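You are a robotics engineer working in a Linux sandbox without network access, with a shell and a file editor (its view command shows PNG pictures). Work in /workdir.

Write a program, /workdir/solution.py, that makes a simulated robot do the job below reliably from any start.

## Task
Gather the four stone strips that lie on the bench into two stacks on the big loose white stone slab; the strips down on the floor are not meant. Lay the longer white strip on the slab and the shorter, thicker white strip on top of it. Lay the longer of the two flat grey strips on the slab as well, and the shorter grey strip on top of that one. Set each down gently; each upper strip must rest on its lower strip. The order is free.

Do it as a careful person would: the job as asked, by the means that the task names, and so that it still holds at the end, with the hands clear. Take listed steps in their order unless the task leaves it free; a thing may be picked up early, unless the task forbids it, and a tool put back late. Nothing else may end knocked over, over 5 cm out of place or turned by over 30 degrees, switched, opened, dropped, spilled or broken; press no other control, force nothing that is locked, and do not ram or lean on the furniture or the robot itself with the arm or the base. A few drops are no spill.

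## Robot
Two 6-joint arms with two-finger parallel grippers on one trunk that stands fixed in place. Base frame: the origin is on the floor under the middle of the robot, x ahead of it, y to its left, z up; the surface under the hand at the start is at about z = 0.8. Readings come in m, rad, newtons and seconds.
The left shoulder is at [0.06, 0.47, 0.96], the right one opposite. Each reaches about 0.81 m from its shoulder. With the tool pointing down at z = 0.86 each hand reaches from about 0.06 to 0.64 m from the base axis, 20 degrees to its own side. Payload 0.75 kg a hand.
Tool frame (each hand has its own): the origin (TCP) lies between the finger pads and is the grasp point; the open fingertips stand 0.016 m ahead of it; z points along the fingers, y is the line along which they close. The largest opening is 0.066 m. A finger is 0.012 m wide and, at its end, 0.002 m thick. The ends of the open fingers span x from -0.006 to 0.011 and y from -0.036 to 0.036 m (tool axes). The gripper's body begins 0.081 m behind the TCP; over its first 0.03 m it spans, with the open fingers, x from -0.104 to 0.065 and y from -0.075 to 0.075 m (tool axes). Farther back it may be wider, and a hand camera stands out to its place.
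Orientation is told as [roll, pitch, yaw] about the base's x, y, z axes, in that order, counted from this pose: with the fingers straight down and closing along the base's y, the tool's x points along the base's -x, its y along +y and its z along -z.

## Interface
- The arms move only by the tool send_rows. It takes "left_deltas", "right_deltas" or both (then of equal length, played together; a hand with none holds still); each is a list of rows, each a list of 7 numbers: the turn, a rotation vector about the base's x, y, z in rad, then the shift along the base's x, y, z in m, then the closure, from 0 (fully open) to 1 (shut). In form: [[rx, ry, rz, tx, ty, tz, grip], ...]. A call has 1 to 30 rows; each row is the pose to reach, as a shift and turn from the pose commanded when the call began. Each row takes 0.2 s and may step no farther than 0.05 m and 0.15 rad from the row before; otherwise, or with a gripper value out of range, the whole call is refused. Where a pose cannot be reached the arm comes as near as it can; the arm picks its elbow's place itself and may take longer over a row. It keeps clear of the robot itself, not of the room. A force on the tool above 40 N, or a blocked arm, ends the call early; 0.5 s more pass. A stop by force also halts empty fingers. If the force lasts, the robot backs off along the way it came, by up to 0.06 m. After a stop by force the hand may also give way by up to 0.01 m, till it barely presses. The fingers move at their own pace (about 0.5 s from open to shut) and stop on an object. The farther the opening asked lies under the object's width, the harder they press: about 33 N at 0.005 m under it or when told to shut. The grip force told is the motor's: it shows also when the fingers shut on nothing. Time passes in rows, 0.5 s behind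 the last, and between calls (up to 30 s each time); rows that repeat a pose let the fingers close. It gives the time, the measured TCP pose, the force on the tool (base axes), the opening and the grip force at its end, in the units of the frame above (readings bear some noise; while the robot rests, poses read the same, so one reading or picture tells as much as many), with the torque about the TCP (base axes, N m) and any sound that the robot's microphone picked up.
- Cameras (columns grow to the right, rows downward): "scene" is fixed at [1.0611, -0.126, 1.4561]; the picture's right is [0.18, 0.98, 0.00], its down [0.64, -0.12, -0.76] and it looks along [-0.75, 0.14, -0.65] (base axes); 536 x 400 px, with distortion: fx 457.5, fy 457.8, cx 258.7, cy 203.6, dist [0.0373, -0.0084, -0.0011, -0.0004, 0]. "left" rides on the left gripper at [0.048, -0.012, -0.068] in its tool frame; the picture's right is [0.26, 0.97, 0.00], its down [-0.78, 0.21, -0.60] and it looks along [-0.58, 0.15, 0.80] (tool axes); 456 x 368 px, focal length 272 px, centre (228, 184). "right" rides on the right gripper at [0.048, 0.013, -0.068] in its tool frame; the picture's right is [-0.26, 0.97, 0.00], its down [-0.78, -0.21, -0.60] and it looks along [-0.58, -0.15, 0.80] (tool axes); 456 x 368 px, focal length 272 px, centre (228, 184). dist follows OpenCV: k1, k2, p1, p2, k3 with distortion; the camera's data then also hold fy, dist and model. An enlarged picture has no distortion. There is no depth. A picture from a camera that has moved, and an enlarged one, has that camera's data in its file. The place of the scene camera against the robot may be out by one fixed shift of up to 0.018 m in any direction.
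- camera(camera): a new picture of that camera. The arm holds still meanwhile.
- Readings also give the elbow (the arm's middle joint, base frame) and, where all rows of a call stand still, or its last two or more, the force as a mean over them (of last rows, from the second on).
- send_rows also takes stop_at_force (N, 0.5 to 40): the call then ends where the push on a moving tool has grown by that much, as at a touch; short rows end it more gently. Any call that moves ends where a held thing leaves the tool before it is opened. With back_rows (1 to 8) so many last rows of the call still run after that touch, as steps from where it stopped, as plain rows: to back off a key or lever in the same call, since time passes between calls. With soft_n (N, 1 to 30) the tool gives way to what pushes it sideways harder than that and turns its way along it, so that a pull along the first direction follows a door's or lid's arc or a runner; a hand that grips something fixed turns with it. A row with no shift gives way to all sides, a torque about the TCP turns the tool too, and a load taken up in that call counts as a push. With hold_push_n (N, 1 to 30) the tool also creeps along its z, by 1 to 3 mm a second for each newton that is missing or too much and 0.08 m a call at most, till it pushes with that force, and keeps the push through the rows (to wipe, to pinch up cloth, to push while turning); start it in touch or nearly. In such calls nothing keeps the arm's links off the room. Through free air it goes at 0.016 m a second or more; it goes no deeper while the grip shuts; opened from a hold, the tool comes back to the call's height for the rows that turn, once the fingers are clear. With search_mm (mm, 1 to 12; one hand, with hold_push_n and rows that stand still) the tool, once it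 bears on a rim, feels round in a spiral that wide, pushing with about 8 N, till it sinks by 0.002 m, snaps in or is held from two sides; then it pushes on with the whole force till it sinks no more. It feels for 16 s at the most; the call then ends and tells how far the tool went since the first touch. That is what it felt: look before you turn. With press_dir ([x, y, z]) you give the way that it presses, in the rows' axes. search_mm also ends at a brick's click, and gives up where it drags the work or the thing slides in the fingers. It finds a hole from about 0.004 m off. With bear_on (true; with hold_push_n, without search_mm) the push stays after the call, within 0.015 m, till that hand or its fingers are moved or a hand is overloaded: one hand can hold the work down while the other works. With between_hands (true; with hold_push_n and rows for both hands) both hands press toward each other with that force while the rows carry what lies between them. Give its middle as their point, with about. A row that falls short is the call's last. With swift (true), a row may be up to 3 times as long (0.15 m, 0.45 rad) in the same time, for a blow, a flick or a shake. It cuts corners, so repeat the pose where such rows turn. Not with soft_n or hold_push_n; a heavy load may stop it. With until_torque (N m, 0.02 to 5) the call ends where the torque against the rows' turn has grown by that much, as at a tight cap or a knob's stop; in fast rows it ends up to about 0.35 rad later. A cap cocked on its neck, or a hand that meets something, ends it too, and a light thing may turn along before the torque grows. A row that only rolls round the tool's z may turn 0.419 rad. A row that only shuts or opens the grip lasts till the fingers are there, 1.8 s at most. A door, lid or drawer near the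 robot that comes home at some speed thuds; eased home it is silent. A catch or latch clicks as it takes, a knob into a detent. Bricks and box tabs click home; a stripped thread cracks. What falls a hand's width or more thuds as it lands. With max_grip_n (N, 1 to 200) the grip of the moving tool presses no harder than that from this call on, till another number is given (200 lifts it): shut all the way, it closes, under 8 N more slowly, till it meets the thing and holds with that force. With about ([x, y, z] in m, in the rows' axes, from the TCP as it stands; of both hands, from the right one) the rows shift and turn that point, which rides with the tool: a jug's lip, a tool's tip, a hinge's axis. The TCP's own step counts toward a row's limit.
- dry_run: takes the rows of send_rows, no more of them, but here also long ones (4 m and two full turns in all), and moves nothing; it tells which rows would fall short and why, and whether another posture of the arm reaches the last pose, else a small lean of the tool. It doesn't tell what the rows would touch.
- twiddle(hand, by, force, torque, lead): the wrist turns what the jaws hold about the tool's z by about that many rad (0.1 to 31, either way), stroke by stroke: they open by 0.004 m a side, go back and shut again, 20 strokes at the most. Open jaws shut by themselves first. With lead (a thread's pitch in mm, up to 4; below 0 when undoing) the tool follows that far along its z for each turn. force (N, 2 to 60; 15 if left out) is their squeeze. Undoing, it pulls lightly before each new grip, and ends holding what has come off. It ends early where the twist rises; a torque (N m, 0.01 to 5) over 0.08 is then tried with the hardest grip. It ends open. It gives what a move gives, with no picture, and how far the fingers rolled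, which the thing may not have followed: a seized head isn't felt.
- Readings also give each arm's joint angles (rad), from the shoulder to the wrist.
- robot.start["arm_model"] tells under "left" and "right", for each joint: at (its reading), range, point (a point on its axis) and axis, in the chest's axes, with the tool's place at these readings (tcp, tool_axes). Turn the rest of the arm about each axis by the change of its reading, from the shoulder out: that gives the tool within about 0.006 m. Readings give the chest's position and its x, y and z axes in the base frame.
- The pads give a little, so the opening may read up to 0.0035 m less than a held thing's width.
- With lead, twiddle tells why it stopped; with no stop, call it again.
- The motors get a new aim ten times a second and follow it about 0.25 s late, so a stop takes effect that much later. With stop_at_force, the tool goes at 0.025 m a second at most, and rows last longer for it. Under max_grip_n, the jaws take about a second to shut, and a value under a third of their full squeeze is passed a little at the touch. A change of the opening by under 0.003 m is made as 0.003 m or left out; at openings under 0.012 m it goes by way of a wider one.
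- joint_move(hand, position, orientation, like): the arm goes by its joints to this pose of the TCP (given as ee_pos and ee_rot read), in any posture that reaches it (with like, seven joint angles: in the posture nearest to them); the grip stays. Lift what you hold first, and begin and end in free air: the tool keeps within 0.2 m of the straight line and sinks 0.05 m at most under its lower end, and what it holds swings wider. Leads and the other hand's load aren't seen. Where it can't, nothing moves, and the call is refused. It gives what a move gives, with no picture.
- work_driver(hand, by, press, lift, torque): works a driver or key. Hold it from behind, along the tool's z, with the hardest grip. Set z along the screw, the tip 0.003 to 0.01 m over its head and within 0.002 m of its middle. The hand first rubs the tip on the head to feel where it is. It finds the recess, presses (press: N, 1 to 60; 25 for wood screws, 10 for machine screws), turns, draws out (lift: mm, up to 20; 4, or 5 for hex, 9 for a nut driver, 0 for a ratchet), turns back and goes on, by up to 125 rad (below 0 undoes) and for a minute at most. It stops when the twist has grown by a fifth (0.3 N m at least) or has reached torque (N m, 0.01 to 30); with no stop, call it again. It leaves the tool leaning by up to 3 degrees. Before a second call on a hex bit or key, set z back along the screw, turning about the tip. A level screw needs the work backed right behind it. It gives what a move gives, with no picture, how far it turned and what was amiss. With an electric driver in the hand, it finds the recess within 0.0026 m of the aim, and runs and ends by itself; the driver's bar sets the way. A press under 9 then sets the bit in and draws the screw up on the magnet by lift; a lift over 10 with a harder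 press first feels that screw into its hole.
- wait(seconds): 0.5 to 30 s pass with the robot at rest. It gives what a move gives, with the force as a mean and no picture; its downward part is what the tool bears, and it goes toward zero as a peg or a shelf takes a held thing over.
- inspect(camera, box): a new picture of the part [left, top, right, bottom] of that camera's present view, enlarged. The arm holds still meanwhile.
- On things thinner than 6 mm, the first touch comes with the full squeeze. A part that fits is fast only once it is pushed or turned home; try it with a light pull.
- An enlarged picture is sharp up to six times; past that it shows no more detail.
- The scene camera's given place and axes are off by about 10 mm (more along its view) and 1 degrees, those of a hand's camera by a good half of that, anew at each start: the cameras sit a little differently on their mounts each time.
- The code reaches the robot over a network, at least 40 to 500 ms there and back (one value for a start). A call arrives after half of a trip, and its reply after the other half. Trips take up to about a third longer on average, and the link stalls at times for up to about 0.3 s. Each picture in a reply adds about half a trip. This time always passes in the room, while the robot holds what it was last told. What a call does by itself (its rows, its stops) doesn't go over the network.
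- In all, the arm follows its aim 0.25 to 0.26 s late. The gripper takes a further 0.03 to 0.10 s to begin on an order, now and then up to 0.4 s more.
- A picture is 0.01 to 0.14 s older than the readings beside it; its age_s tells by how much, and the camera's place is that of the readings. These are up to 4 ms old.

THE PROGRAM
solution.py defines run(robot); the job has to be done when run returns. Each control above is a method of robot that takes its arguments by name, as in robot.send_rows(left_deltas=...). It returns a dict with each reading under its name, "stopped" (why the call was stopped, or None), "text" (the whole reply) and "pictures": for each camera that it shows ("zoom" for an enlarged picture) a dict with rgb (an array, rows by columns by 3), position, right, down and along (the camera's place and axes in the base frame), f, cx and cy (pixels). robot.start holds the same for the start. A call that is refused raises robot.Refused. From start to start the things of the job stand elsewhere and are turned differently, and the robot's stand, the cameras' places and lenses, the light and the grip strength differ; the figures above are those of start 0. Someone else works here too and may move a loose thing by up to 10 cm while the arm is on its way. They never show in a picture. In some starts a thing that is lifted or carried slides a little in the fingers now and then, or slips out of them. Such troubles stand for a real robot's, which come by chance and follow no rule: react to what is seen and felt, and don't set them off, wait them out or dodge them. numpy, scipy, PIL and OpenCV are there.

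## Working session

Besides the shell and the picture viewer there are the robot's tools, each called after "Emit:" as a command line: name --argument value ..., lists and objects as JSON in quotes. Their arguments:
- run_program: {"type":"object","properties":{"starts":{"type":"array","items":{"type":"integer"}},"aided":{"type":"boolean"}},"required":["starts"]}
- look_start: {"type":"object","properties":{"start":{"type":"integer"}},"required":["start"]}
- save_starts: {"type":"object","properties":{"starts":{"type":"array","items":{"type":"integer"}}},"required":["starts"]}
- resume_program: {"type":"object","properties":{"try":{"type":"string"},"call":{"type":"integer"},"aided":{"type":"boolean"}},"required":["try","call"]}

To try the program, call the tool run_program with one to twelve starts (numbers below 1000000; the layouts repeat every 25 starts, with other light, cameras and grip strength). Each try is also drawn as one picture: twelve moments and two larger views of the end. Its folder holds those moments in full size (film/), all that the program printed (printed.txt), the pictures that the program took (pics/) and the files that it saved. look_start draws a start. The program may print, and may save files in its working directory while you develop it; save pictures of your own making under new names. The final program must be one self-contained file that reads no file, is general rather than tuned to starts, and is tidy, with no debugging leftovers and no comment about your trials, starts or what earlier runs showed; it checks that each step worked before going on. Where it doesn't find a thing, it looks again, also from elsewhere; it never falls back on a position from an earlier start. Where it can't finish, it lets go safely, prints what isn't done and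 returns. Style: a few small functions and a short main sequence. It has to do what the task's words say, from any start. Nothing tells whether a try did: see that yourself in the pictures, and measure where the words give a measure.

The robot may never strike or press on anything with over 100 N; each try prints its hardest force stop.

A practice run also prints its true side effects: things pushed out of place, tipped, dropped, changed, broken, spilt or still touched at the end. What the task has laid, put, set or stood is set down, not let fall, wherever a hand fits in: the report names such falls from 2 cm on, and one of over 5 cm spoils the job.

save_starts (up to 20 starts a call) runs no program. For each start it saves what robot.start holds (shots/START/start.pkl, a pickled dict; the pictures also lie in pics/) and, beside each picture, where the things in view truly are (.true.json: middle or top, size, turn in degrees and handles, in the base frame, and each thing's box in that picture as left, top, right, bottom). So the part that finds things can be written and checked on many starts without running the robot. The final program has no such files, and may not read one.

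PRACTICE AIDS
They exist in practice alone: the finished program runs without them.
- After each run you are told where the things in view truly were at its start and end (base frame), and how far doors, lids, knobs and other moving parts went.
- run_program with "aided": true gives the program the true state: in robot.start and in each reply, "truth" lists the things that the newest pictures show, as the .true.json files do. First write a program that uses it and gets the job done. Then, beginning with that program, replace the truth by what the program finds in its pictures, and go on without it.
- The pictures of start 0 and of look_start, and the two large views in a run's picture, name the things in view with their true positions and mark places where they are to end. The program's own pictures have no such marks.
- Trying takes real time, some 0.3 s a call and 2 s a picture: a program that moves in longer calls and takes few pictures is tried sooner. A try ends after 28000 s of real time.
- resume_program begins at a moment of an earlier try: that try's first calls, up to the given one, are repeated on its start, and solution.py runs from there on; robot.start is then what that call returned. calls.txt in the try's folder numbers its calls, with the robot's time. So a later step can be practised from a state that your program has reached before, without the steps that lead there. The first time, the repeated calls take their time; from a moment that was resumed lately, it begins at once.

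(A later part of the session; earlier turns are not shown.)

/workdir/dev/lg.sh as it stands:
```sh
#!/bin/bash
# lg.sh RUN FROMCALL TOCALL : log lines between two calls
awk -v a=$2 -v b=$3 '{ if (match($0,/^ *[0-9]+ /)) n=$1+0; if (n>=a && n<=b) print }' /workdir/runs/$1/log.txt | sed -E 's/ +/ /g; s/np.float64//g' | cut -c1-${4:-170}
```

```bash
cd /workdir/dev; python score.py 027; for s in 211 212 213 215; do echo == $s; grep -E "TEST|Setback|TRUTH short.*tilt (17|18|8[0-9]|9[0-9])" ../runs/027_start$s/log.txt | awk '{k=$0; if ($1=="TRUTH") {for(i=1;i<=NF;i++) if($i=="tilt") k=$2" "$3" tilt "int(($(i+1)+45)/90)*90}; if(k!=p) print k; p=k}'; done; ./lg.sh 027_start214 405 620 150 | grep -v "feel_down\|withdraw\| grey\|search.go\|carry.go\| slab"
```

```text
027_start211 grey: along   -2 across   1 dz  12 skew   0 | white: along   -1 across  -1 dz  25 skew  -1 | Fz max 27.0 | probe shifts [1. 0.]
027_start212 grey: along    2 across  -0 dz  12 skew   0 | white: along   -4 across  -1 dz  25 skew  -1 | Fz max 19.3 | probe shifts [1. 1.]
027_start213 grey: along   -1 across  -1 dz  12 skew  -1 | white: along   -3 across  -1 dz  25 skew   0 | Fz max 24.9 | probe shifts [1. 1.]
027_start214 grey: along   -0 across  -8 dz  12 skew   0 | white: along  -75 across   2 dz  25 skew   0 | Fz max 31.0 | probe shifts [3. 0. 0.]
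027_start215 grey: along    1 across  -1 dz  12 skew   1 | white: along    7 across  -4 dz  25 skew  -1 | Fz max 23.1 | probe shifts [2. 0.]
027_start216 grey: along    5 across   1 dz  12 skew   1 | white: along   -7 across  14 dz  25 skew   1 | Fz max 18.9 | probe shifts [23.  1.  1.  0.]
== 211
Setback: the long grey strip has been moved.
Setback: TEST DROP of short grey 19 mm aside
short grey tilt 90
Setback: the short grey strip slipped out of the fingers.
short grey tilt 90
Setback: the short grey strip lay on its side.
Setback: TEST DROP of short white 19 mm aside
short white tilt 180
Setback: the short white strip slipped out of the fingers.
short white tilt 180
== 212
Setback: TEST DROP of short grey 21 mm aside
short grey tilt 180
Setback: the short grey strip slipped out of the fingers.
short grey tilt 180
Setback: TEST DROP of short white 21 mm aside
short white tilt 90
Setback: the short white strip slipped out of the fingers.
short white tilt 90
Setback: a finger landed on something beside the short white strip.
short white tilt 90
Setback: the short white strip lay on its side.
== 213
Setback: TEST DROP of short grey 21 mm aside
short grey tilt 180
Setback: the short grey strip slipped out of the fingers.
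short grey tilt 180
Setback: the short grey strip slipped out of the fingers.
short grey tilt 180
Setback: TEST DROP of short white 21 mm aside
short white tilt 90
Setback: the short white strip slipped out of the fingers.
short white tilt 90
Setback: a finger landed on something beside the short white strip.
short white tilt 90
Setback: the short white strip lay on its side.
== 215
Setback: TEST DROP of short grey 23 mm aside
short grey tilt 180
Setback: the short grey strip slipped out of the fingers.
short grey tilt 180
Setback: TEST DROP of short white 23 mm aside
short white tilt 90
Setback: the short white strip slipped out of the fingers.
Setback: the fingers didn't shut on the short white strip.
short white tilt 90
Setback: the short white strip lay on its side.
 TRUTH short white [0.372, 0.343, 0.823] 165.0 tilt 90 [0.81, 0.836]
 TRUTH short white [0.373, 0.342, 0.819] 165.0 tilt 90 [0.806, 0.832]
 TRUTH short white [0.371, 0.344, 0.816] 165.0 tilt 90 [0.802, 0.829]
 TRUTH short white [0.374, 0.343, 0.813] 165.0 tilt 90 [0.8, 0.826]
413 left stand_up.rise tip [0.3644 0.3445 0.873 ] yaw -14.9 err [-5. -7. 6.] [ 0.7 -0.6 5.9] F [ 9.9 -3.3 -5.5] w 0.0498 
415 left stand_up.tap.go tip [0.383 0.3295 0.859 ] yaw -15.1 err [ 1. -3. 4.] [ 1.6 -0.4 3. ] F [-9.7 6.5 1.7] w 0.0 
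 TRUTH short white [0.373, 0.326, 0.815] 161.0 tilt 0 [0.8, 0.83]
423 left stand_up.rise tip [0.3508 0.2926 0.865 ] yaw -15.6 err [ 1. -8. 0.] [ 5.1 -2.7 3.9] F [ -0.4 1.5 -10.3] w 0.0 
Setback: the short white strip lay on its side.
 short white [0.3514 0.3171 0.8 ] -18.2 truth [0.373, 0.326, 0.815] 161.0 tilt 0
 long white [ 0.3817 -0.009 0.815 ] 156.2 truth [0.399, 0.001, 0.825] 156.0 tilt 0
=== PICK short white
431 left pick.overview.go tip [0.3509 0.4214 0.9153] yaw -18.2 err [-19. 25. 0.] [-1.1 -3.4 0.3] F [-10.2 1. -0.4] w 0.066 
 fit#232 pick.overview.locate ['short white'] [0.5324 0.3991 0.8 ] yaw -27.9 score 0.07/1.00 tilt [ 2.3 -4.8] 0.2s
 fit#233 pick.overview.locate ['rolled short white'] [0.5163 0.4116 0.8 ] yaw -29.7 score 0.08/0.96 tilt [ 2.8 -4.2] 0.3s
Setback: the short white strip isn't where it was seen.
437 SURVEY {'slab': [0.45], 'long white': [0.43, 0.21, 0.42, 0.44, 0.21, 0.18], 'short white': [0.28, 0.21, 0.18, 0.5, 0.21, 0.51]} checked {'short gr
 short white [0.3518 0.3172 0.8 ] -18.0 truth [0.373, 0.326, 0.815] 161.0 tilt 0
 long white [ 0.3818 -0.009 0.815 ] -23.8 truth [0.399, 0.001, 0.825] 156.0 tilt 0
=== PICK short white
438 left pick.overview.go tip [0.3497 0.4226 0.9136] yaw -17.9 err [-11. 21. 2.] [-2.6 -1.9 -1.4] F [-11.8 0.6 -1. ] w 0.066 
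 fit#247 pick.overview.locate ['short white'] [0.5313 0.3993 0.8 ] yaw -27.8 score 0.07/1.00 tilt [ 2.3 -5.1] 0.2s
 fit#248 pick.overview.locate ['rolled short white'] [0.5365 0.41 0.8 ] yaw -13.4 score 0.08/1.00 tilt [ 5.9 -1.5] 0.2s
Setback: the short white strip isn't where it was seen.
482 SURVEY {'slab': [0.45], 'long white': [0.42, 0.22, 0.42, 0.44, 0.22, 0.16], 'short white': [0.28, 0.21, 0.18, 0.5, 0.21, 0.51], 'short white@': [0
 short white [0.2385 0.2581 0.8 ] -19.1 truth [0.373, 0.326, 0.815] 161.0 tilt 0
 long white [ 0.3814 -0.0088 0.815 ] -23.7 truth [0.399, 0.001, 0.825] 156.0 tilt 0
=== PICK short white
483 left pick.overview.go tip [0.2401 0.3679 0.9126] yaw -18.9 err [-2. 10. 3.] [ 0.2 0.1 -2.4] F [ 0.5 -1.5 6.5] w 0.066 
 fit#274 pick.overview.locate ['short white'] [0.376 0.324 0.8 ] yaw -19.5 score 0.51/1.00 tilt [-0.2 -1.2] 0.3s
 fit#275 pick.overview.locate ['rolled short white'] [0.3747 0.324 0.8 ] yaw -19.9 score 0.50/1.00 tilt [-0.1 -2.3] 0.3s
487 left pick.hover.go tip [0.3796 0.323 0.8538] yaw -19.7 err [ 3. 4. -3.] [-1.5 0.8 -1.2] F [-10. 4. 2.9] w 0.05 
 fit#276 pick.hover.locate ['short white'] [0.3773 0.3234 0.8 ] yaw -19.3 score 0.30/0.61 tilt [ 0.2 -1.5] 0.1s
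 CHANGE short white 0.0 call 490
 grip Grip(name='short white', lean=(0.3490658503988659), hang=(0.002463232764083667)) offset [0.1375 0.0659 0. ] mount [ 0.0029 -0.0021 -0.0036]
 TRUTH short white [0.371, 0.327, 0.855] 162.0 tilt 1 [0.839, 0.871]
 TRUTH short white [0.383, 0.284, 0.856] 162.0 tilt 0 [0.84, 0.872]
 TRUTH short white [0.396, 0.243, 0.857] 161.0 tilt 1 [0.841, 0.874]
 TRUTH short white [0.407, 0.202, 0.857] 161.0 tilt 1 [0.84, 0.873]
 TRUTH short white [0.419, 0.16, 0.853] 160.0 tilt 0 [0.837, 0.869]
 TRUTH short white [0.43, 0.119, 0.87] 159.0 tilt 1 [0.853, 0.887]
 TRUTH short white [0.431, 0.117, 0.874] 159.0 tilt 1 [0.858, 0.89]
 TRUTH short white [0.443, 0.074, 0.878] 158.0 tilt 0 [0.863, 0.894]
 TRUTH short white [0.455, 0.033, 0.876] 157.0 tilt 0 [0.861, 0.891]
 CHANGE long white 0.29 call 510
 TRUTH short white [0.454, 0.033, 0.863] 158.0 tilt 0 [0.847, 0.879]
 TRUTH short white [0.454, 0.034, 0.853] 158.0 tilt 0 [0.838, 0.869]
 TRUTH short white [0.455, 0.034, 0.85] 157.0 tilt 1 [0.835, 0.866]
 TRUTH short white [0.454, 0.037, 0.839] 157.0 tilt 1 [0.823, 0.855]
 TRUTH short white [0.453, 0.038, 0.83] 157.0 tilt 0 [0.815, 0.845]
 TRUTH short white [0.455, 0.035, 0.83] 157.0 tilt 0 [0.815, 0.845]
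 TRUTH short white [0.451, 0.033, 0.865] 157.0 tilt 2 [0.846, 0.885]
 TRUTH short white [0.455, 0.034, 0.878] 157.0 tilt 1 [0.861, 0.896]
 TRUTH short white [0.446, 0.073, 0.89] 157.0 tilt 1 [0.875, 0.906]
 TRUTH short white [0.442, 0.078, 0.878] 156.0 tilt 0 [0.863, 0.894]
 TRUTH short white [0.431, 0.121, 0.882] 157.0 tilt 1 [0.866, 0.898]
 TRUTH short white [0.418, 0.161, 0.867] 157.0 tilt 1 [0.851, 0.883]
 TRUTH short white [0.409, 0.202, 0.871] 158.0 tilt 1 [0.854, 0.887]
 TRUTH short white [0.408, 0.201, 0.862] 158.0 tilt 1 [0.847, 0.877]
 TRUTH short white [0.397, 0.242, 0.86] 159.0 tilt 1 [0.844, 0.877]
 TRUTH short white [0.384, 0.286, 0.859] 160.0 tilt 0 [0.844, 0.875]
 TRUTH short white [0.372, 0.326, 0.861] 161.0 tilt 0 [0.846, 0.877]
Setback: the place for the short white strip has changed.
 TRUTH short white [0.373, 0.328, 0.855] 161.0 tilt 1 [0.839, 0.871]
 TRUTH short white [0.372, 0.329, 0.845] 161.0 tilt 1 [0.829, 0.862]
 TRUTH short white [0.372, 0.328, 0.835] 161.0 tilt 1 [0.82, 0.85]
 TRUTH short white [0.37, 0.327, 0.825] 161.0 tilt 0 [0.809, 0.84]
 TRUTH short white [0.373, 0.326, 0.82] 161.0 tilt 1 [0.804, 0.835]
 TRUTH short white [0.371, 0.327, 0.816] 161.0 tilt 1 [0.8, 0.831]
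546 SURVEY {'slab': [0.45], 'long white': [0.42, 0.21, 0.42, 0.44, 0.21, 0.1], 'short white': [0.28, 0.21, 0.18, 0.5, 0.21, 0.51]} checked {'short gre
 short white [0.3491 0.3184 0.8 ] 161.5 truth [0.371, 0.327, 0.815] 161.0 tilt 0
 long white [ 0.3811 -0.0085 0.815 ] -23.6 truth [0.399, 0.001, 0.825] 156.0 tilt 0
=== PICK long white
547 left pick.overview.go tip [0.3646 0.1234 0.9271] yaw -23.4 err [ 0. 15. 4.] [ 0.5 -1.5 -2.9] F [-11.2 14.3 -4.3] w 0.0658 
 fit#290 pick.overview.locate ['long white'] [ 0.4798 -0.0077 0.815 ] yaw -27.9 score 0.18/0.67 tilt [-0.8 2.9] 0.3s
551 left pick.hover.go tip [ 0.4824 -0.0088 0.8503] yaw -28.1 err [ 8. 16. -3.] [-2.4 1.6 -9.7] F [-13. 17.9 1.1] w 0.0578 
552 left pick.hover.go tip [ 0.4859 -0.0119 0.8571] yaw -27.9 err [-1. 2. -1.] [ 1.1 -1.5 -2.9] F [-4.3 7.1 -6.4] w 0.0578 
 fit#291 pick.hover.locate ['long white'] [ 0.4672 -0.0304 0.815 ] yaw -25.0 score 0.08/0.48 tilt [-0.1 1. ] 0.2s
 CHANGE long white 0.05 call 555
556 left pick.hover.go tip [ 0.474 -0.0344 0.8595] yaw -25.3 err [-6. -3. -8.] [ 1.5 -1.6 -0.5] F [-15.2 22.5 -1.2] w 0.0578 
 fit#292 pick.hover.locate ['long white'] [ 0.4666 -0.0314 0.815 ] yaw -20.6 score 0.16/0.58 tilt [2. 7.2] 0.2s
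 CHANGE long white 0.12 call 559
560 left pick.hover.go tip [ 0.4725 -0.0337 0.8586] yaw -20.7 err [ 1. -1. -1.] [ 0.5 -0.2 -1.4] F [-14.6 23.4 -0.6] w 0.0578 
 fit#293 pick.hover.locate ['long white'] [ 0.4669 -0.0322 0.815 ] yaw -20.3 score 0.14/0.59 tilt [2.9 7.2] 0.2s
 CHANGE long white 0.08 call 563
 grip Grip(name='long white', lean=(0.5235987755982988), hang=(0.00412297756259572)) offset [0.0987 0.0008 0. ] mount [ 0.0029 -0.0021 -0.0036]
 TRUTH long white [0.392, 0.0, 0.834] 159.0 tilt 4 [0.813, 0.854]
 TRUTH long white [0.392, -0.004, 0.842] 160.0 tilt 8 [0.813, 0.872]
 TRUTH long white [0.405, 0.018, 0.847] 154.0 tilt 10 [0.812, 0.882]
 TRUTH long white [0.407, 0.025, 0.843] 152.0 tilt 9 [0.81, 0.875]
 TRUTH long white [0.406, 0.027, 0.838] 151.0 tilt 7 [0.81, 0.866]
 TRUTH long white [0.405, 0.03, 0.831] 152.0 tilt 3 [0.812, 0.85]
 TRUTH long white [0.404, 0.029, 0.825] 152.0 tilt 0 [0.815, 0.835]
 TRUTH long white [0.407, 0.023, 0.825] 152.0 tilt 0 [0.815, 0.836]
589 SURVEY {'slab': [0.42], 'long white': [0.42, 0.21, 0.42, 0.44, 0.21, 0.11], 'short white': [0.27, 0.21, 0.18, 0.02, -0.07, 0.03, 0.5, 0.21, 0.5]} 
 short white [0.3494 0.3183 0.8 ] -18.6 truth [0.371, 0.327, 0.815] 161.0 tilt 0
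 long white [0.39 0.0135 0.815 ] 152.1 truth [0.407, 0.023, 0.825] 152.0 tilt 0
=== PICK short white
590 left pick.overview.go tip [0.3111 0.3652 0.9114] yaw -18.1 err [12. 26. 9.] [-4.8 1.6 -3.6] F [ 1.1 -0.9 6.7] w 0.0658 
 fit#310 pick.overview.locate ['short white'] [0.3806 0.3227 0.8 ] yaw -19.7 score 0.46/0.87 tilt [ 0.4 -0.4] 0.2s
 fit#311 pick.overview.locate ['rolled short white'] [0.3796 0.3236 0.8 ] yaw -19.6 score 0.45/0.87 tilt [-0.6 -1.1] 0.3s
594 left pick.hover.go tip [0.3888 0.3219 0.8498] yaw -19.3 err [ 8. 14. 8.] [-1.7 2.7 -5.2] F [ 1.6 -2.4 4.5] w 0.0498 
595 left pick.hover.go tip [0.3917 0.3187 0.8547] yaw -19.9 err [-0. -8. -2.] [ 1.2 -0.4 -0.3] F [ 2.7 1.7 -3.7] w 0.0498 
 fit#312 pick.hover.locate ['short white'] [0.3784 0.3225 0.8 ] yaw -19.4 score 0.28/0.57 tilt [ 1. -0.5] 0.1s
 CHANGE short white 0.0 call 598
 grip Grip(name='short white', lean=(0.6108652381980153), hang=(0.0043408529370261295)) offset [0.0312 0.0044 0. ] mount [ 0.0029 -0.0021 -0.0036]
 TRUTH short white [0.37, 0.327, 0.854] 160.0 tilt 1 [0.837, 0.871]
 TRUTH short white [0.382, 0.285, 0.854] 161.0 tilt 1 [0.838, 0.87]
 TRUTH short white [0.398, 0.242, 0.854] 161.0 tilt 0 [0.839, 0.869]
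 TRUTH short white [0.411, 0.201, 0.853] 160.0 tilt 1 [0.837, 0.869]
 TRUTH short white [0.421, 0.159, 0.854] 159.0 tilt 0 [0.839, 0.87]
 TRUTH short white [0.434, 0.117, 0.853] 157.0 tilt 0 [0.837, 0.869]
 TRUTH short white [0.448, 0.073, 0.87] 155.0 tilt 1 [0.854, 0.886]
 TRUTH short white [0.446, 0.073, 0.875] 155.0 tilt 0 [0.859, 0.89]
 TRUTH short white [0.457, 0.031, 0.883] 154.0 tilt 1 [0.867, 0.9]
 TRUTH short white [0.471, -0.012, 0.877] 152.0 tilt 0 [0.861, 0.893]
 CHANGE long white 0.0 call 619
 TRUTH short white [0.469, -0.012, 0.863] 152.0 tilt 0 [0.847, 0.878]
 TRUTH short white [0.469, -0.012, 0.853] 152.0 tilt 0 [0.837, 0.869]
```

```bash
cd /workdir/dev; wc -l main.py; sed -n 1,330p main.py
```

```text
932 main.py
"""Gathers the four stone strips into two stacks on the slab.

The scene camera finds the things by fitting their outlines to its picture. A hand's own camera then
measures each strip against the fingertips, and strips are taken up and set down by touch.
"""
from collections import Counter, namedtuple
from copy import deepcopy
from functools import lru_cache
from itertools import permutations, product

import cv2
import numpy as np
from scipy.spatial.transform import Rotation as Rot

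BENCH = 0.8
SLAB = "slab"
RESTS_ON = {"long grey": SLAB, "short grey": "long grey", "long white": SLAB, "short white": "long white"}
UPPERS = {name for name, below in RESTS_ON.items() if below != SLAB}
SIZE = {  # length, width, height
    SLAB: (0.315, 0.254, 0.015),
    "long grey": (0.301, 0.034, 0.012),
    "short grey": (0.201, 0.020, 0.012),
    "long white": (0.297, 0.034, 0.020),
    "short white": (0.239, 0.026, 0.030),
    "rolled short grey": (0.201, 0.012, 0.020),
    "rolled short white": (0.239, 0.030, 0.026),
}
SLAB_OUTLINE = np.array([(0.156, 0.127), (-0.116, 0.127), (-0.158, -0.125), (0.024, -0.127), (0.158, -0.033)])
COLOURS = {  # a top face's colour less a View's white, and its spread
    "white": ((0.03, 0.07, -0.13), (0.26, 0.2, 0.35)),
    "grey": ((-0.45, 0.07, 0.05), (0.28, 0.05, 0.12)),
}
CLOSE_COLOURS = {"grey": ((0.0, 0.075, 0.0), (np.inf, 0.028, np.inf))}  # from close by, the reddish tinge alone tells
ZONES = ((-0.3, 0.34), (-0.58, -0.08), (0.1, 0.62))  # stretches of the bench along y; the first holds the slab
NEAR, FAR = 0.22, 0.7  # the free part of the bench along x

UP = np.array([0.0, 0.0, 1.0])
FINGERS_DOWN = np.diag([-1.0, 1.0, -1.0])
TIP = np.array([0.003, 0.0, 0.016])  # between the fingertips, in the tool frame
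OPEN = 0.066
JOINTS = [0, 1, 3, 4, 5, 6]
PLAY = np.array([3.5, 19, 9.5, 2, 5.5, 4]) * 1e-3  # how far friction makes each joint trail its command
LEANS = np.radians(np.arange(0, 36, 5))
WRIST_ROLL = 2.5
CLEARANCE = 0.03
FAINT, CLEAR = 0.17, 0.3  # scores of sightings
SLIGHT, MARKED = 0.12, 0.33  # changes in a thing's looks; a shadow makes less than a marked one
TRIES = 12

Place = namedtuple("Place", "foot yaw")  # the middle of a thing's underside, and its direction
Sighting = namedtuple("Sighting", "name place score share tilt hull eye")
Grip = namedtuple("Grip", "name lean hang")  # hang: the fingertips' reading above the strip's underside


class Setback(Exception):
    """A step didn't work out: the hand lets go and the bench is looked at anew."""


# Geometry

def heading(yaw):
    return np.stack([np.cos(yaw), np.sin(yaw), np.zeros_like(yaw)], -1)


def turn(yaw):
    return Rot.from_rotvec(np.multiply.outer(yaw, UP)).as_matrix()


def attitude(yaw, lean=0.0):
    return Rot.from_euler("xyz", [0, -lean, yaw])


def nearest_way(yaw, wanted):
    """Of a strip's two directions, the one nearer to the wanted one."""
    return wanted + (yaw - wanted + np.pi / 2) % np.pi - np.pi / 2


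def difference(a, b):
    """How far strip place a lies from b: along it, across it and in direction."""
    return np.abs([*((a.foot - b.foot) @ turn(b.yaw))[:2], nearest_way(a.yaw - b.yaw, 0)])


def atop(name, place):
    return Place(place.foot + SIZE[name][2] * UP, place.yaw)


def outline(name):
    return SLAB_OUTLINE if name == SLAB else np.array([(1, 1), (-1, 1), (-1, -1), (1, -1)]) * SIZE[name][:2] / 2


def corners(name):
    return np.vstack([np.insert(outline(name), 2, z, 1) for z in (0, SIZE[name][2])])


def spine(name, foot, yaw):
    return foot[..., None, :] + np.linspace(-0.5, 0.5, 13)[:, None] * SIZE[name][0] * heading(yaw)[..., None, :]


def distance(a, b):
    """The least distance between two spines."""
    return np.linalg.norm(a[..., :, None, :] - b[..., None, :, :], axis=-1).min((-2, -1))


def inset(points, name, place):
    """How far points lie inside a thing's outline; below zero outside it."""
    edge = np.roll(outline(name), -1, 0) - outline(name)
    inward = edge[:, ::-1] * (-1, 1) / np.linalg.norm(edge, axis=1)[:, None]
    return (((points - place.foot) @ turn(place.yaw))[..., :2] @ inward.T - (outline(name) * inward).sum(1)).min(-1)


def box(low, high):
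    return np.stack(np.meshgrid(*zip(low, high)), -1).reshape(-1, 3)


def envelope(name, margin):
    """The corners of a box round a strip."""
    half = np.divide(SIZE[name], 2)
    return box(-half - margin, half + margin) + half * UP


def finger_outlines(opening, length=1.0):
    """The fingers' silhouettes as their hand's camera sees them, in the tool frame."""
    tip = np.array([(0.0074, 0.001, 0.016), (-0.0007, 0.0, 0.016)]) + (0, opening / 2, 0)
    root = tip + length * np.array([(0.0079, 0.0071, -0.03), (-0.0058, 0.0, -0.03)])
    return np.array([root[0], *tip, root[1]]) * np.array([[(1, -1, 1)], [(1, 1, 1)]])


def scatter(count, low, high):
    return np.random.default_rng(0).uniform(low, high, (count, len(low)))


def climb(rate, seeds, stride, rounds=12):
    """Improves the best seeds by ever smaller random steps; returns those that are left, best first, and its rate."""
    rng = np.random.default_rng(0)
    rates = np.concatenate([rate(part) for part in np.array_split(seeds, len(seeds) // 1000 + 1)])
    for size in np.geomspace(1, 0.2, rounds):
        kept = np.argsort(-rates)[:int(60 * size ** 1.5)]
        seeds, rates = seeds[kept], rates[kept]
        shape = (len(seeds), 600 // len(seeds))
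        tries = seeds[:, None] + stride(seeds, size * rng.random((*shape, 1)) * rng.normal(size=(*shape, seeds.shape[1])))
        tried = rate(tries.reshape(-1, seeds.shape[1])).reshape(shape)
        for i in np.flatnonzero(tried.max(1) > rates):
            seeds[i], rates[i] = tries[i, tried[i].argmax()], tried[i].max()
    return seeds[np.argsort(-rates)], rates.max()


# Seeing

class View:
    """A picture as log brightness, two colour ratios and a channel that marks what isn't hidden.

    The camera's pose is only roughly known, so things may seem raised and tilted by about the slack.
    For a hand's camera that error turns about the fingertips."""

    def __init__(self, picture, tip=None, slack=(0.012, 0.02, 0.02), tilt=(0.0, 0.0), shift=0.0):
        lens = np.array([[picture["f"], 0, picture["cx"]], [0, picture["f"], picture["cy"]], [0, 0, 1]])
        self.matrix = lens @ [picture["right"], picture["down"], picture["along"]]
        self.eye = np.array(picture["position"]) + shift
        self.tip, self.slack, self.tilt = tip, slack, tilt
        self.zone, self.white, self.colours = None, None, {}
        r, g, b = cv2.split(np.log(cv2.GaussianBlur(picture["rgb"].astype(np.float32), (0, 0), 0.8) + 10))
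        self.image = cv2.merge([(r + g + b) / 3, 3 * (r - g), 3 * (b - g), np.ones_like(g)])

    def project(self, points):
        u = (points - self.eye) @ self.matrix.T
        return u[..., :2] / np.maximum(u[..., 2:], 0.002)

    def median(self):
        """The usual colour of the bench."""
        rows, columns = np.nonzero(self.image[::4, ::4, 3])
        rays = np.linalg.solve(self.matrix, [4 * columns, 4 * rows, np.ones_like(rows)])
        ahead = self.eye[0] + rays[0] / np.minimum(rays[2], -0.001) * (BENCH - self.eye[2])
        on_bench = np.abs(ahead - (NEAR + FAR) / 2 - 0.03) < (FAR - NEAR) / 2
        return np.median(self.image[4 * rows[on_bench], 4 * columns[on_bench], :3], 0)

    def hide(self, points, margin=3):
        mask = np.zeros(self.image.shape[:2], np.uint8)
        cv2.fillConvexPoly(mask, cv2.convexHull(np.int32(self.project(points).round())), 1)
        self.image[cv2.dilate(mask, np.ones((2 * margin + 1, 2 * margin + 1))) > 0] = 0

    def sample(self, rotation, origin, points):
        """The picture at the points of a body, for each of many poses of that body."""
        maps = np.float32(self.matrix @ np.concatenate([rotation, (origin - self.eye)[..., None]], -1))
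        u = maps.reshape(-1, 4) @ np.float32(np.insert(points.reshape(-1, 3), 3, 1, 1)).T
        depth = np.maximum(u[2::3], 0.002)
        values = cv2.remap(self.image, u[0::3] / depth, u[1::3] / depth, cv2.INTER_LINEAR)
        return values.reshape(len(maps), *points.shape[:-1], 4)


@lru_cache(None)
def probes(name, gap):
    """Points just inside and outside a thing's top and bottom edges, indexed [side, sample, level, stretch]."""
    points, normals, weights = [], [], []
    for a, b in zip(outline(name), np.roll(outline(name), -1, 0)):
        length = np.linalg.norm(b - a)
        normal = np.array([b[1] - a[1], a[0] - b[0]]) / length
        count = 1 if length < 0.05 else round(length / (0.02 + 4 * gap))
        chipped = 0.001 if count > 1 and name != SLAB else 0.0
        for share in np.linspace(0, 1, 4 * count + 2)[1:-1].reshape(count, 4):
            edge = a + np.outer(share, b - a) - chipped * normal
            points.append([[np.insert(edge + side * normal, 2, z, 1) for side in (-gap, gap)] for z in (SIZE[name][2], 0)])
            normals.append([*normal, 0])
            weights.append(max(length, 0.08) / count)
    return np.transpose(points, (2, 3, 1, 0, 4)), np.array(normals), np.array(weights) / sum(weights)


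def edge_colours(view, name, rotation, origin, gap):
    """For many poses and each stretch of a thing's edges: the colour inside, the step across and the share in view."""
    sides = view.sample(rotation, origin, probes(name, gap)[0])
    seen = np.float32(sides[..., 3].sum(1) > 1.999)
    inside, outside = np.einsum("nk...,nsk...c->scn...", seen, sides)[:, :3] / np.maximum(seen.sum(1), 1)
    return inside, inside - outside, seen.mean(1)


def edge_match(view, name, rotation, origin, gap, shade):
    """For many poses: how well a thing's edges show (0.5 clearly, below 0 not at all), and the share in view.

    A top that is darker than what lies beside it, and darker than shade, is taken for a shadow."""
    points, normals, weights = probes(name, gap)
    inside, step, seen = edge_colours(view, name, rotation, origin, gap)
    edge = np.sqrt(step[0] ** 2 + step[1] ** 2 + step[2] ** 2)
    edge /= edge + 0.1
    edge[:, 0] *= np.where((step[0, :, 0] + 2.5 * step[1, :, 0] < 0) & (inside[0, :, 0] < shade), 0.3, 1)
    eye = np.einsum("nji,nj->ni", rotation, view.eye - origin)
    facing = (eye @ normals.T - (points[:, :, 0].mean((0, 1)) * normals).sum(1)) / eye[:, 2:]
    bottom = 0.5 * np.clip(facing * SIZE[name][2] / 0.006, 0, 1)
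    counts = np.stack([1 - bottom, bottom], 1) * seen * weights
    return (counts * (edge - 0.35)).sum((1, 2)), counts.sum((1, 2))


def edge_change(earlier, later, name, place):
    """The share of a thing's edges along which two views from one spot differ, as far as these are in both."""
    pose = turn(place.yaw)[None], place.foot[None]
    (_, a, seen_a), (_, b, seen_b) = (edge_colours(view, name, *pose, 0.004) for view in (earlier, later))
    sizes = np.linalg.norm([a - b, a, b], axis=1)
    weights = (seen_a + seen_b == 2) * probes(name, 0.004)[2]
    return weights[sizes[0] > 0.5 * (sizes[1] + sizes[2] + 0.15)].sum() / (weights.sum() + 0.17)


def colour_mismatch(view, name, rotation, origin, gap):
    """For many poses: the share of a strip's top, along both its sides, that has the wrong colour."""
    if name.split()[-1] not in view.colours:
        return 0.0
    (length, width, height), (colour, spread) = SIZE[name], view.colours[name.split()[-1]]
    lines = product((-1, 1), np.linspace(-0.46, 0.46, 18))
    points = np.array([(along * length, side * (width / 2 - gap - 0.003), height) for side, along in lines])
    top = view.sample(rotation, origin, points.reshape(-1, 3, 3)).mean(2)
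    off = np.linalg.norm((top[..., :3] - view.white - colour) / spread, axis=2)
    return np.where(top[..., 3] > 0.999, np.clip(off - 1, 0, 1), 0.15).mean(1)


def locate(view, name, level, seeds, gaps, lighter=False, known=None):
    """Fits a thing that lies at this level, from seeds of x, y and yaw.

    lighter: it is lighter than what it lies on. known: a place that is to hold lengthwise."""
    def poses(x):
        tilt = Rot.from_rotvec(np.insert(x[:, 4:], 2, 0, 1)).as_matrix()
        foot = np.insert(x[:, :2], 2, level, 1)
        plane = (foot if view.tip is None else (*view.tip[:2], level)) + x[:, 3:4] * UP - view.eye
        depth = (plane * tilt[..., 2]).sum(1) / ((foot - view.eye) * tilt[..., 2]).sum(1)
        origin = view.eye + (foot - view.eye) * depth[:, None]
        if view.tip is not None:
            foot[:, :2] = (view.tip + np.einsum("nji,nj->ni", tilt, origin - view.tip))[:, :2]
        return tilt @ turn(x[:, 2]), origin, foot

    def rate(x):
        rotation, origin, foot = poses(x)
        doubt = (((x[:, 3:] - (0, *view.tilt)) / view.slack) ** 2).sum(1)
        if known:
            doubt += ((foot - known.foot) @ heading(known.yaw) / 0.005) ** 2
        match, _ = edge_match(view, name, rotation, origin, gap, shade)
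        return match - 0.5 * colour_mismatch(view, name, rotation, origin, gap) - 0.004 * doubt

    def stride(x, step):
        step = step * (0.012, 0.005, 0.04, *view.slack) * np.sqrt(gap / 0.007)
        step[..., :2] = np.einsum("nij,nkj->nki", turn(x[:, 2])[:, :2, :2], step[..., :2])
        return step

    shade = view.median()[0] if lighter else 0.0
    x = np.c_[seeds, np.tile((0, *view.tilt), (len(seeds), 1))]
    for gap in gaps:
        x, score = climb(rate, x, stride)
    rotation, origin, foot = poses(x[:1])
    _, share = edge_match(view, name, rotation, origin, gap, shade)
    hull = corners(name) @ rotation[0].T + origin[0]
    return Sighting(name, Place(foot[0], x[0, 2]), score, share[0], x[0, 4:], hull, view.eye)


def anywhere(zone):
    return scatter(40000, (NEAR, zone[0], -np.pi), (FAR, zone[1], np.pi))


def around(place, along, across, yaw, count=4000):
    seeds = scatter(count, (-along, -across, -yaw), (along, across, yaw))
    return seeds @ turn(place.yaw).T + (*place.foot[:2], place.yaw)


def at_level(seen, level):
    """Where a sighted thing is if it lies at this level."""
    foot, yaw = seen.place
    ray = foot - seen.eye
    return Place(np.append(foot[:2] + ray[:2] / ray[2] * (level - foot[2]), level), yaw)


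def best(sightings):
    return max(sightings, key=lambda seen: seen.score)


def sight(views, name, expected):
    """The best clear sighting of a thing, or else a faint one where it is expected, or None."""
    gaps = (0.015, 0.007, 0.003) if name == SLAB else (0.007, 0.003)
    seen = best(locate(view, name, BENCH, anywhere(view.zone), gaps, name == SLAB) for view in views)
    if seen.score < CLEAR and expected:
        seeds = around(expected, 0.03, 0.03, 0.1)
        seen = best(locate(view, name, expected.foot[2], seeds, gaps[-2:], name == SLAB) for view in views)
    return seen if seen.score > (FAINT if expected else CLEAR) else None


def sight_alike(views, names, expected):
    """Sights things that look alike one by one, in the order that fits best; also returns the views with them hidden."""
    def in_turn(order):
        covered, found = deepcopy(views), {}
        for name in order:
            if seen := sight(covered, name, expected.get(name)):
                found[name] = seen
                for view in covered:
                    view.hide(seen.hull, 0)
        return found, covered

    return max(map(in_turn, permutations(names)), key=lambda result: sum(seen.score for seen in result[0].values()))
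```

```bash
cd /workdir/dev; sed -n 330,660p main.py
```

```text
    return max(map(in_turn, permutations(names)), key=lambda result: sum(seen.score for seen in result[0].values()))


# Moving

class Arm:
    """One arm, moved by its fingertips, with the play of its soft joints made up for."""

    def __init__(self, robot, side):
        self.robot, self.side, self.reply = robot, side, robot.start
        self.model = robot.start["arm_model"][side]
        self.shoulder = np.add(robot.start["chest position"], self.model["point"][1])
        self.outward = np.sign(self.shoulder[1])
        self.play, self.closure, self.grip, self.mount = np.zeros(6), 0.0, None, None
        self.lost_at = None  # where a strip last left the fingers by mishap

    def read(self, name):
        return np.array(self.reply[f"{self.side}_{name}"])

    @property
    def attitude(self):
        return Rot.from_euler("xyz", self.read("ee_rot"))

    @property
    def tip(self):
        return self.from_tool(TIP)

    def from_tool(self, points):
        return points @ (self.attitude.as_matrix() @ FINGERS_DOWN).T + self.read("ee_pos")

    def shapes(self, name):
        """The ways in which a strip may lie: after a slip, a narrow one may have rolled onto its side."""
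        return [name, f"rolled {name}"] if name in UPPERS and self.lost_at is not None else [name]

    def bearing(self, point):
        return np.arctan2(point[1] - self.shoulder[1], point[0] - self.shoulder[0])

    def strain(self, tip, yaw, lean):
        """How far the wrist would lie outside the arm's easy reach."""
        wrist = tip + 0.216 * (np.cos(lean) * UP - np.sin(lean) * heading(yaw)) - self.shoulder
        return np.maximum(np.linalg.norm(wrist, axis=-1) - 0.545, 0) + np.maximum(0.18 - np.linalg.norm(wrist[..., :2], axis=-1), 0)

    def easiest(self, *places):
        """The least effort with which the hand reaches all these places at one lean, and that lean."""
        return min((lean + 100 * sum(self.strain(foot + 0.04 * UP, yaw, lean) for foot, yaw in places), lean) for lean in LEANS)

    def jacobian(self, joints):
        rotation, shift, axes, points = np.eye(3), np.zeros(3), [], []
        for j, angle in zip(JOINTS, joints):
            axis, point = np.array(self.model["axis"][j]), np.array(self.model["point"][j])
            axes.append(rotation @ axis)
            points.append(rotation @ point + shift)
            swing = Rot.from_rotvec(axis * (angle - self.model["at"][j])).as_matrix()
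            rotation, shift = rotation @ swing, rotation @ (point - swing @ point) + shift
        return np.c_[axes, np.cross(axes, rotation @ self.model["tcp"] + shift - points)].T

    def joint_change(self, joints, way):
        jacobian = self.jacobian(joints)
        return np.linalg.solve(jacobian.T @ jacobian + 1e-5 * np.eye(6), jacobian.T @ way)

    def way_to(self, tip, rotation):
        return np.r_[(rotation * self.attitude.inv()).as_rotvec(), tip - rotation.apply(FINGERS_DOWN @ TIP) - self.read("ee_pos")]

    def call(self, control, **arguments):
        try:
            self.reply = getattr(self.robot, control)(**arguments)
        except self.robot.Refused as refusal:
            raise Setback(f"a move of the {self.side} arm was refused: {refusal}") from None

    def send(self, rows, **options):
        self.call("send_rows", **{f"{self.side}_deltas": np.insert(rows, 6, self.closure, 1).tolist()}, **options)
        if self.reply["stopped"]:
            self.play = np.zeros(6)
        if self.grip and self.read("grip_width") < SIZE[self.grip.name][1] - 0.007:
            name, self.grip, self.lost_at = self.grip.name, None, self.tip
            raise Setback(f"the {name} strip slipped out of the fingers")
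        return not self.reply["stopped"]

    def move(self, tip, rotation, step=0.025):
        """Goes straight to a pose, each row leading by the play that the joints take up; false if it is stopped."""
        way, joints = self.way_to(tip, rotation), self.read("joint angles")[JOINTS]
        count = min(int(max(np.linalg.norm(way[3:]) / step, np.linalg.norm(way[:3]) / 0.09)) + 1, 27)
        first_lead, rows = self.jacobian(joints) @ (PLAY * self.play), []
        for share in np.r_[0, np.linspace(0, 1, count + 1)]:
            change = self.joint_change(joints, way)
            self.play = np.clip(self.play + np.sign(change) * (np.abs(change) > 0.002), -1, 1)
            lead = self.jacobian(joints) @ (PLAY * self.play)
            spin = Rot.from_rotvec(lead[:3]) * Rot.from_rotvec(share * way[:3]) * Rot.from_rotvec(-first_lead[:3])
            rows.append([*spin.as_rotvec(), *(share * way[3:] + lead[3:] - first_lead[3:])])
            joints = joints + change / count * (share > 0)
        if not self.send(rows):
            return False
        shortfall = self.joint_change(self.read("joint angles")[JOINTS], self.way_to(tip, rotation))
        self.play = np.clip(self.play + shortfall / PLAY, -1, 1)
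        return True

    def go(self, tip, rotation, step=0.025, within=0.02):
        """Moves through free air, and again while the fingertips are farther off than asked."""
        for _ in range(3):
            if not self.move(tip, rotation, step) or np.linalg.norm(self.tip - tip) < within:
                break
        if np.linalg.norm(self.tip - tip) > 0.035:
            raise Setback(f"the {self.side} arm didn't get to where it was sent")

    def feel_down(self, tip, rotation):
        """Lowers the hand step by step until it no longer follows, and eases off; returns how far above tip that is."""
        lag, friction = 0.0, 0.0
        finest = min(0.003, np.linalg.norm(tip - self.shoulder) / 150)  # the arm is stiffer near its shoulder
        while self.tip[2] > tip[2] - 0.025:
            height = self.tip[2]
            step = np.clip((height - tip[2]) / 2.5, finest, 0.01)
            aim, turned = (self.tip, self.attitude) if lag > 0.001 else (tip, rotation)
            if not self.move(np.append(aim[:2], height - step), turned, 0.002):
                break
            sunk, push = height - self.tip[2], self.read("contact_force")[2]
            lag = 0.0 if sunk > 0.75 * step else lag + step - sunk
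            pressing = push > max(12, friction + 5) and (lag > 0 or step < 0.004)
            if pressing or (lag > 0.008 and sunk < 0.001):
                self.ease_off(min(lag + 0.002, 0.012))
                break
            if lag == 0:
                friction = min(push, 15)
        return self.tip[2] - tip[2]

    def ease_off(self, lag):
        for rise in (lag, 0.002, 0.002):
            self.send([[0, 0, 0, 0, 0, rise]] * 2)
            if self.read("contact_force")[2] < 9:
                break

    def tap(self, tip, rotation):
        """Shuts the empty fingers and feels down with them; returns how far above tip they meet something."""
        self.open(0.0)
        self.go(tip + CLEARANCE * UP, rotation, within=0.005)
        return self.feel_down(tip, rotation)

    def open(self, width=OPEN):
        self.closure = float(np.clip(1 - width / OPEN, 0, 1))
        self.send(np.zeros((2, 6)))

    def rise(self):
        self.move(self.tip + self.attitude.apply(0.06 * UP), self.attitude, 0.012)

    def let_go(self):
        self.grip = None
        self.open(self.read("grip_width") + 0.02)

    def withdraw(self):
        """Sets down whatever the hand still holds, and takes the hand clear of the bench and of the camera's view."""
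        if self.grip:
            self.feel_down(np.append(self.tip[:2], BENCH), self.attitude)
        if self.closure == 1:
            self.let_go()
        if self.tip[2] < BENCH + 0.1:
            self.rise()
        if self.closure > 0:
            self.open()
        rest = np.array([0.23, 0.3 * self.outward, 1.03])
        try:
            if np.linalg.norm(self.tip - rest) > 0.04:
                self.go(rest, attitude(0.0), within=0.03)
        except Setback:
            self.call("joint_move", hand=self.side, position=rest.tolist(), orientation=[0, 0, 0], like=self.model["at"])

    def hulls(self):
        """Convex parts that cover the arm and what it holds."""
        link = box([-0.045] * 3, [0.045] * 3)
        wrist, elbow = self.from_tool(-0.2 * UP), self.read("elbow")
        fingers = np.r_[box((-0.01, -0.04, 0), (0.015, 0.04, 0.016)), box((-0.03, -0.06, -0.08), (0.03, 0.06, -0.08))]
        body = box((-0.11, -0.085, -0.18), (0.075, 0.085, -0.07))
        hulls = [self.from_tool(fingers), self.from_tool(body), np.r_[wrist + link, elbow + link], np.r_[elbow + link, self.shoulder + link]]
        if self.grip:
            hulls.append(self.tip + (self.attitude * attitude(0.0, -self.grip.lean)).apply(envelope(self.grip.name, (0.025, 0.012, 0.012))))
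        return hulls

    def picture(self):
        self.reply = self.robot.wait(seconds=0.5)
        return self.robot.camera(camera=self.side)["pictures"][self.side]

    def look(self, slack=(0.005, 0.06, 0.06), tilt=(0.0, 0.0)):
        view = View(self.picture(), self.tip, slack, tilt, self.attitude.apply(self.mount))
        for hull in self.from_tool(finger_outlines(self.read("grip_width"), 2.5)):
            view.hide(hull)
        view.white, view.colours = view.median() + (0.57, 0, 0), CLOSE_COLOURS
        return view

    def find_mount(self):
        """Finds how far the hand's camera sits off its given place, from where it sees the dark fingers."""
        view, fingers = View(self.picture()), self.from_tool(finger_outlines(self.read("grip_width")))
        a, b = fingers[:, :-1], fingers[:, 1:]
        out = np.cross(b - a, a - view.eye)
        out *= (np.sign((out * (a - fingers.mean(1, keepdims=True))).sum(-1)) / np.linalg.norm(out, axis=-1))[..., None]

        def rate(shifts):
            points = np.linspace(a, b, 12)[1:-1] + np.multiply.outer((-gap, gap), out)[:, None]
            colour = view.sample(np.tile(np.eye(3), (len(shifts), 1, 1)), -shifts, points)
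            rise = (colour[:, 1, ..., 0] - colour[:, 0, ..., 0]) * (colour[:, 0, ..., 3] + colour[:, 1, ..., 3] > 1.999)
            return np.tanh(rise).mean((1, 2, 3))

        shifts = scatter(8000, [-0.017] * 3, [0.017] * 3)
        for gap in (0.0015, 0.0005):
            shifts, _ = climb(rate, shifts, lambda x, step: 1.5 * gap * step)
        self.mount = self.attitude.inv().apply(shifts[0])


# The job

class Job:
    """What is known of the bench, and the steps that change it."""

    def __init__(self, robot):
        self.robot = robot
        self.arms = [Arm(robot, "left"), Arm(robot, "right")]
        self.arm_for = {}
        self.views, self.brightness = [], None
        self.places = {}  # where the scene camera saw each thing last
        self.offset = np.zeros(3)  # where the hands find things, less where the scene camera sees them
        self.proven_offset = self.offset  # the last one that a grip bore out
        self.homes = {}  # where a hand first took each strip up
        self.laid = {}  # where a hand set each strip down
        self.first_seen = {}  # where the scene camera saw it right afterwards
        self.checked = set()  # the upper strips that were felt to rest on their lower ones
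        self.tries, self.misses, self.doubts = Counter(), Counter(), Counter()

    def felt(self, name):
        """A thing's place as the hands would find it."""
        foot, yaw = self.places[name]
        if name not in self.first_seen:
            return Place(foot + self.offset, yaw)
        laid, then = self.laid[name], self.first_seen[name]
        return Place(foot + (laid.foot - then.foot) * (1, 1, 0), laid.yaw + nearest_way(yaw - then.yaw, 0))

    def top(self, name):
        return self.places[name].foot[2] + SIZE[name][2]

    def done(self, name):
        if name == SLAB:
            return SLAB in self.places
        if name in UPPERS:
            return name in self.checked
        return name in self.laid and {name, SLAB} <= self.places.keys() and inset(self.places[name].foot, SLAB, self.places[SLAB]) > 0.03

    def note_laid(self, name, place):
        self.laid[name] = place
        if name in UPPERS:
            self.places[name] = self.first_seen[name] = atop(RESTS_ON[name], self.places[RESTS_ON[name]])
        else:
            self.places[name] = Place(place.foot - self.offset, place.yaw)

    def forget(self, name):
        for record in (self.places, self.laid, self.first_seen):
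            record.pop(name, None)

    def hide(self, views, names):
        for view, name in product(views, names):
            foot, yaw = self.places[name]
            view.hide(envelope(name, 0.008) @ turn(yaw).T + foot)

    def assign_arm(self, lower):
        """Gives both strips of a stack to the nearer arm."""
        pair = [name for name, below in RESTS_ON.items() if lower in (name, below)]
        middle = np.mean([self.places[name].foot for name in pair if name in self.places], 0)
        self.arm_for.update(dict.fromkeys(pair, min(self.arms, key=lambda arm: np.linalg.norm(arm.shoulder - middle))))

    def scene_view(self, zone):
        pixels = View(self.robot.start["pictures"]["scene"]).project(box((NEAR - 0.03, zone[0], BENCH), (FAR, zone[1], BENCH)))
        size = self.robot.start["pictures"]["scene"]["rgb"].shape[1::-1]
        frame = np.clip([pixels.min(0), pixels.max(0)], 0, size).astype(int).ravel().tolist()
        view = View(self.robot.inspect(camera="scene", box=frame)["pictures"]["zoom"])
        view.zone = zone
        for arm in self.arms:
            for hull in arm.hulls():
                view.hide(hull - self.offset)
        return view

    def find(self, views, names, expected):
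        """Notes where these things are seen, a strip on the bench or on the slab; returns those that are."""
        found = {}
        for kind in (SLAB, "white", "grey"):
            alike, views = sight_alike(views, [name for name in names if name.endswith(kind)], expected)
            found.update(alike)
        for name, seen in found.items():
            self.places[name] = at_level(seen, BENCH)
            if name != SLAB and inset(at_level(seen, self.top(SLAB)).foot, SLAB, self.places[SLAB]) > 0:
                self.places[name] = at_level(seen, self.top(SLAB))
        return found

    def search(self, names):
        """Looks for things from above, with the hands' cameras, all along the bench."""
        views = []
        for arm in self.arms:
            for y in arm.outward * np.arange(0.05, 0.6, 0.1):
                arm.go(np.array([NEAR, y, 1.05]), attitude(0.0))
                view = arm.look()
                view.zone, view.eye, view.tip = (y - 0.12, y + 0.12), view.eye - self.offset, view.tip - self.offset
                view.colours = COLOURS
                views.append(view)
            arm.withdraw()
        self.hide(views, self.places.keys() - {SLAB, *names})
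        for name in self.find(views, names, {}):
            self.misses[name] = 0

    def in_doubt(self, upper):
        """Whether an upper strip that left the hand may lie on its lower one or just beside it."""
        lower = RESTS_ON[upper]
        if upper not in self.homes or upper in self.laid or not self.done(lower):
            return False
        return upper not in self.places or self.misses[upper] > 1 or inset(self.places[upper].foot, lower, self.places[lower]) > -0.06

    def look_closer(self, upper):
        """Looks along the lower strip from above; if the upper one isn't beside it, it is taken to be on it."""
        lower, arm = RESTS_ON[upper], self.arm_for[upper]
        view, seen = self.overview(arm, lower, self.felt(lower))
        arm.withdraw()
        if (difference(seen.place, self.laid[lower]) > (0.035, 0.018, 0.15)).any():
            self.laid[lower] = seen.place
        self.first_seen[lower] = self.places[lower]
        self.offset = seen.place.foot - self.places[lower].foot
        view.hide(seen.hull, 0)
        beside = locate(view, upper, self.top(SLAB), around(seen.place, 0.12, 0.12, 1.2, 60000), (0.007, 0.003))
        if beside.score > (FAINT if self.misses[upper] else CLEAR):
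            self.places[upper] = Place(beside.place.foot - self.offset, beside.place.yaw)
        else:
            self.note_laid(upper, atop(lower, self.laid[lower]))

    def find_strips(self, expected):
        if self.brightness is None:
            foot, yaw = self.places[SLAB]
            top = self.views[0].sample(turn(yaw)[None], foot[None], scatter(400, (-0.11, -0.09, 0.015), (0.11, 0.11, 0.015)))[0]
            self.brightness = np.median(top[:, 0])
        views = deepcopy(self.views)
```

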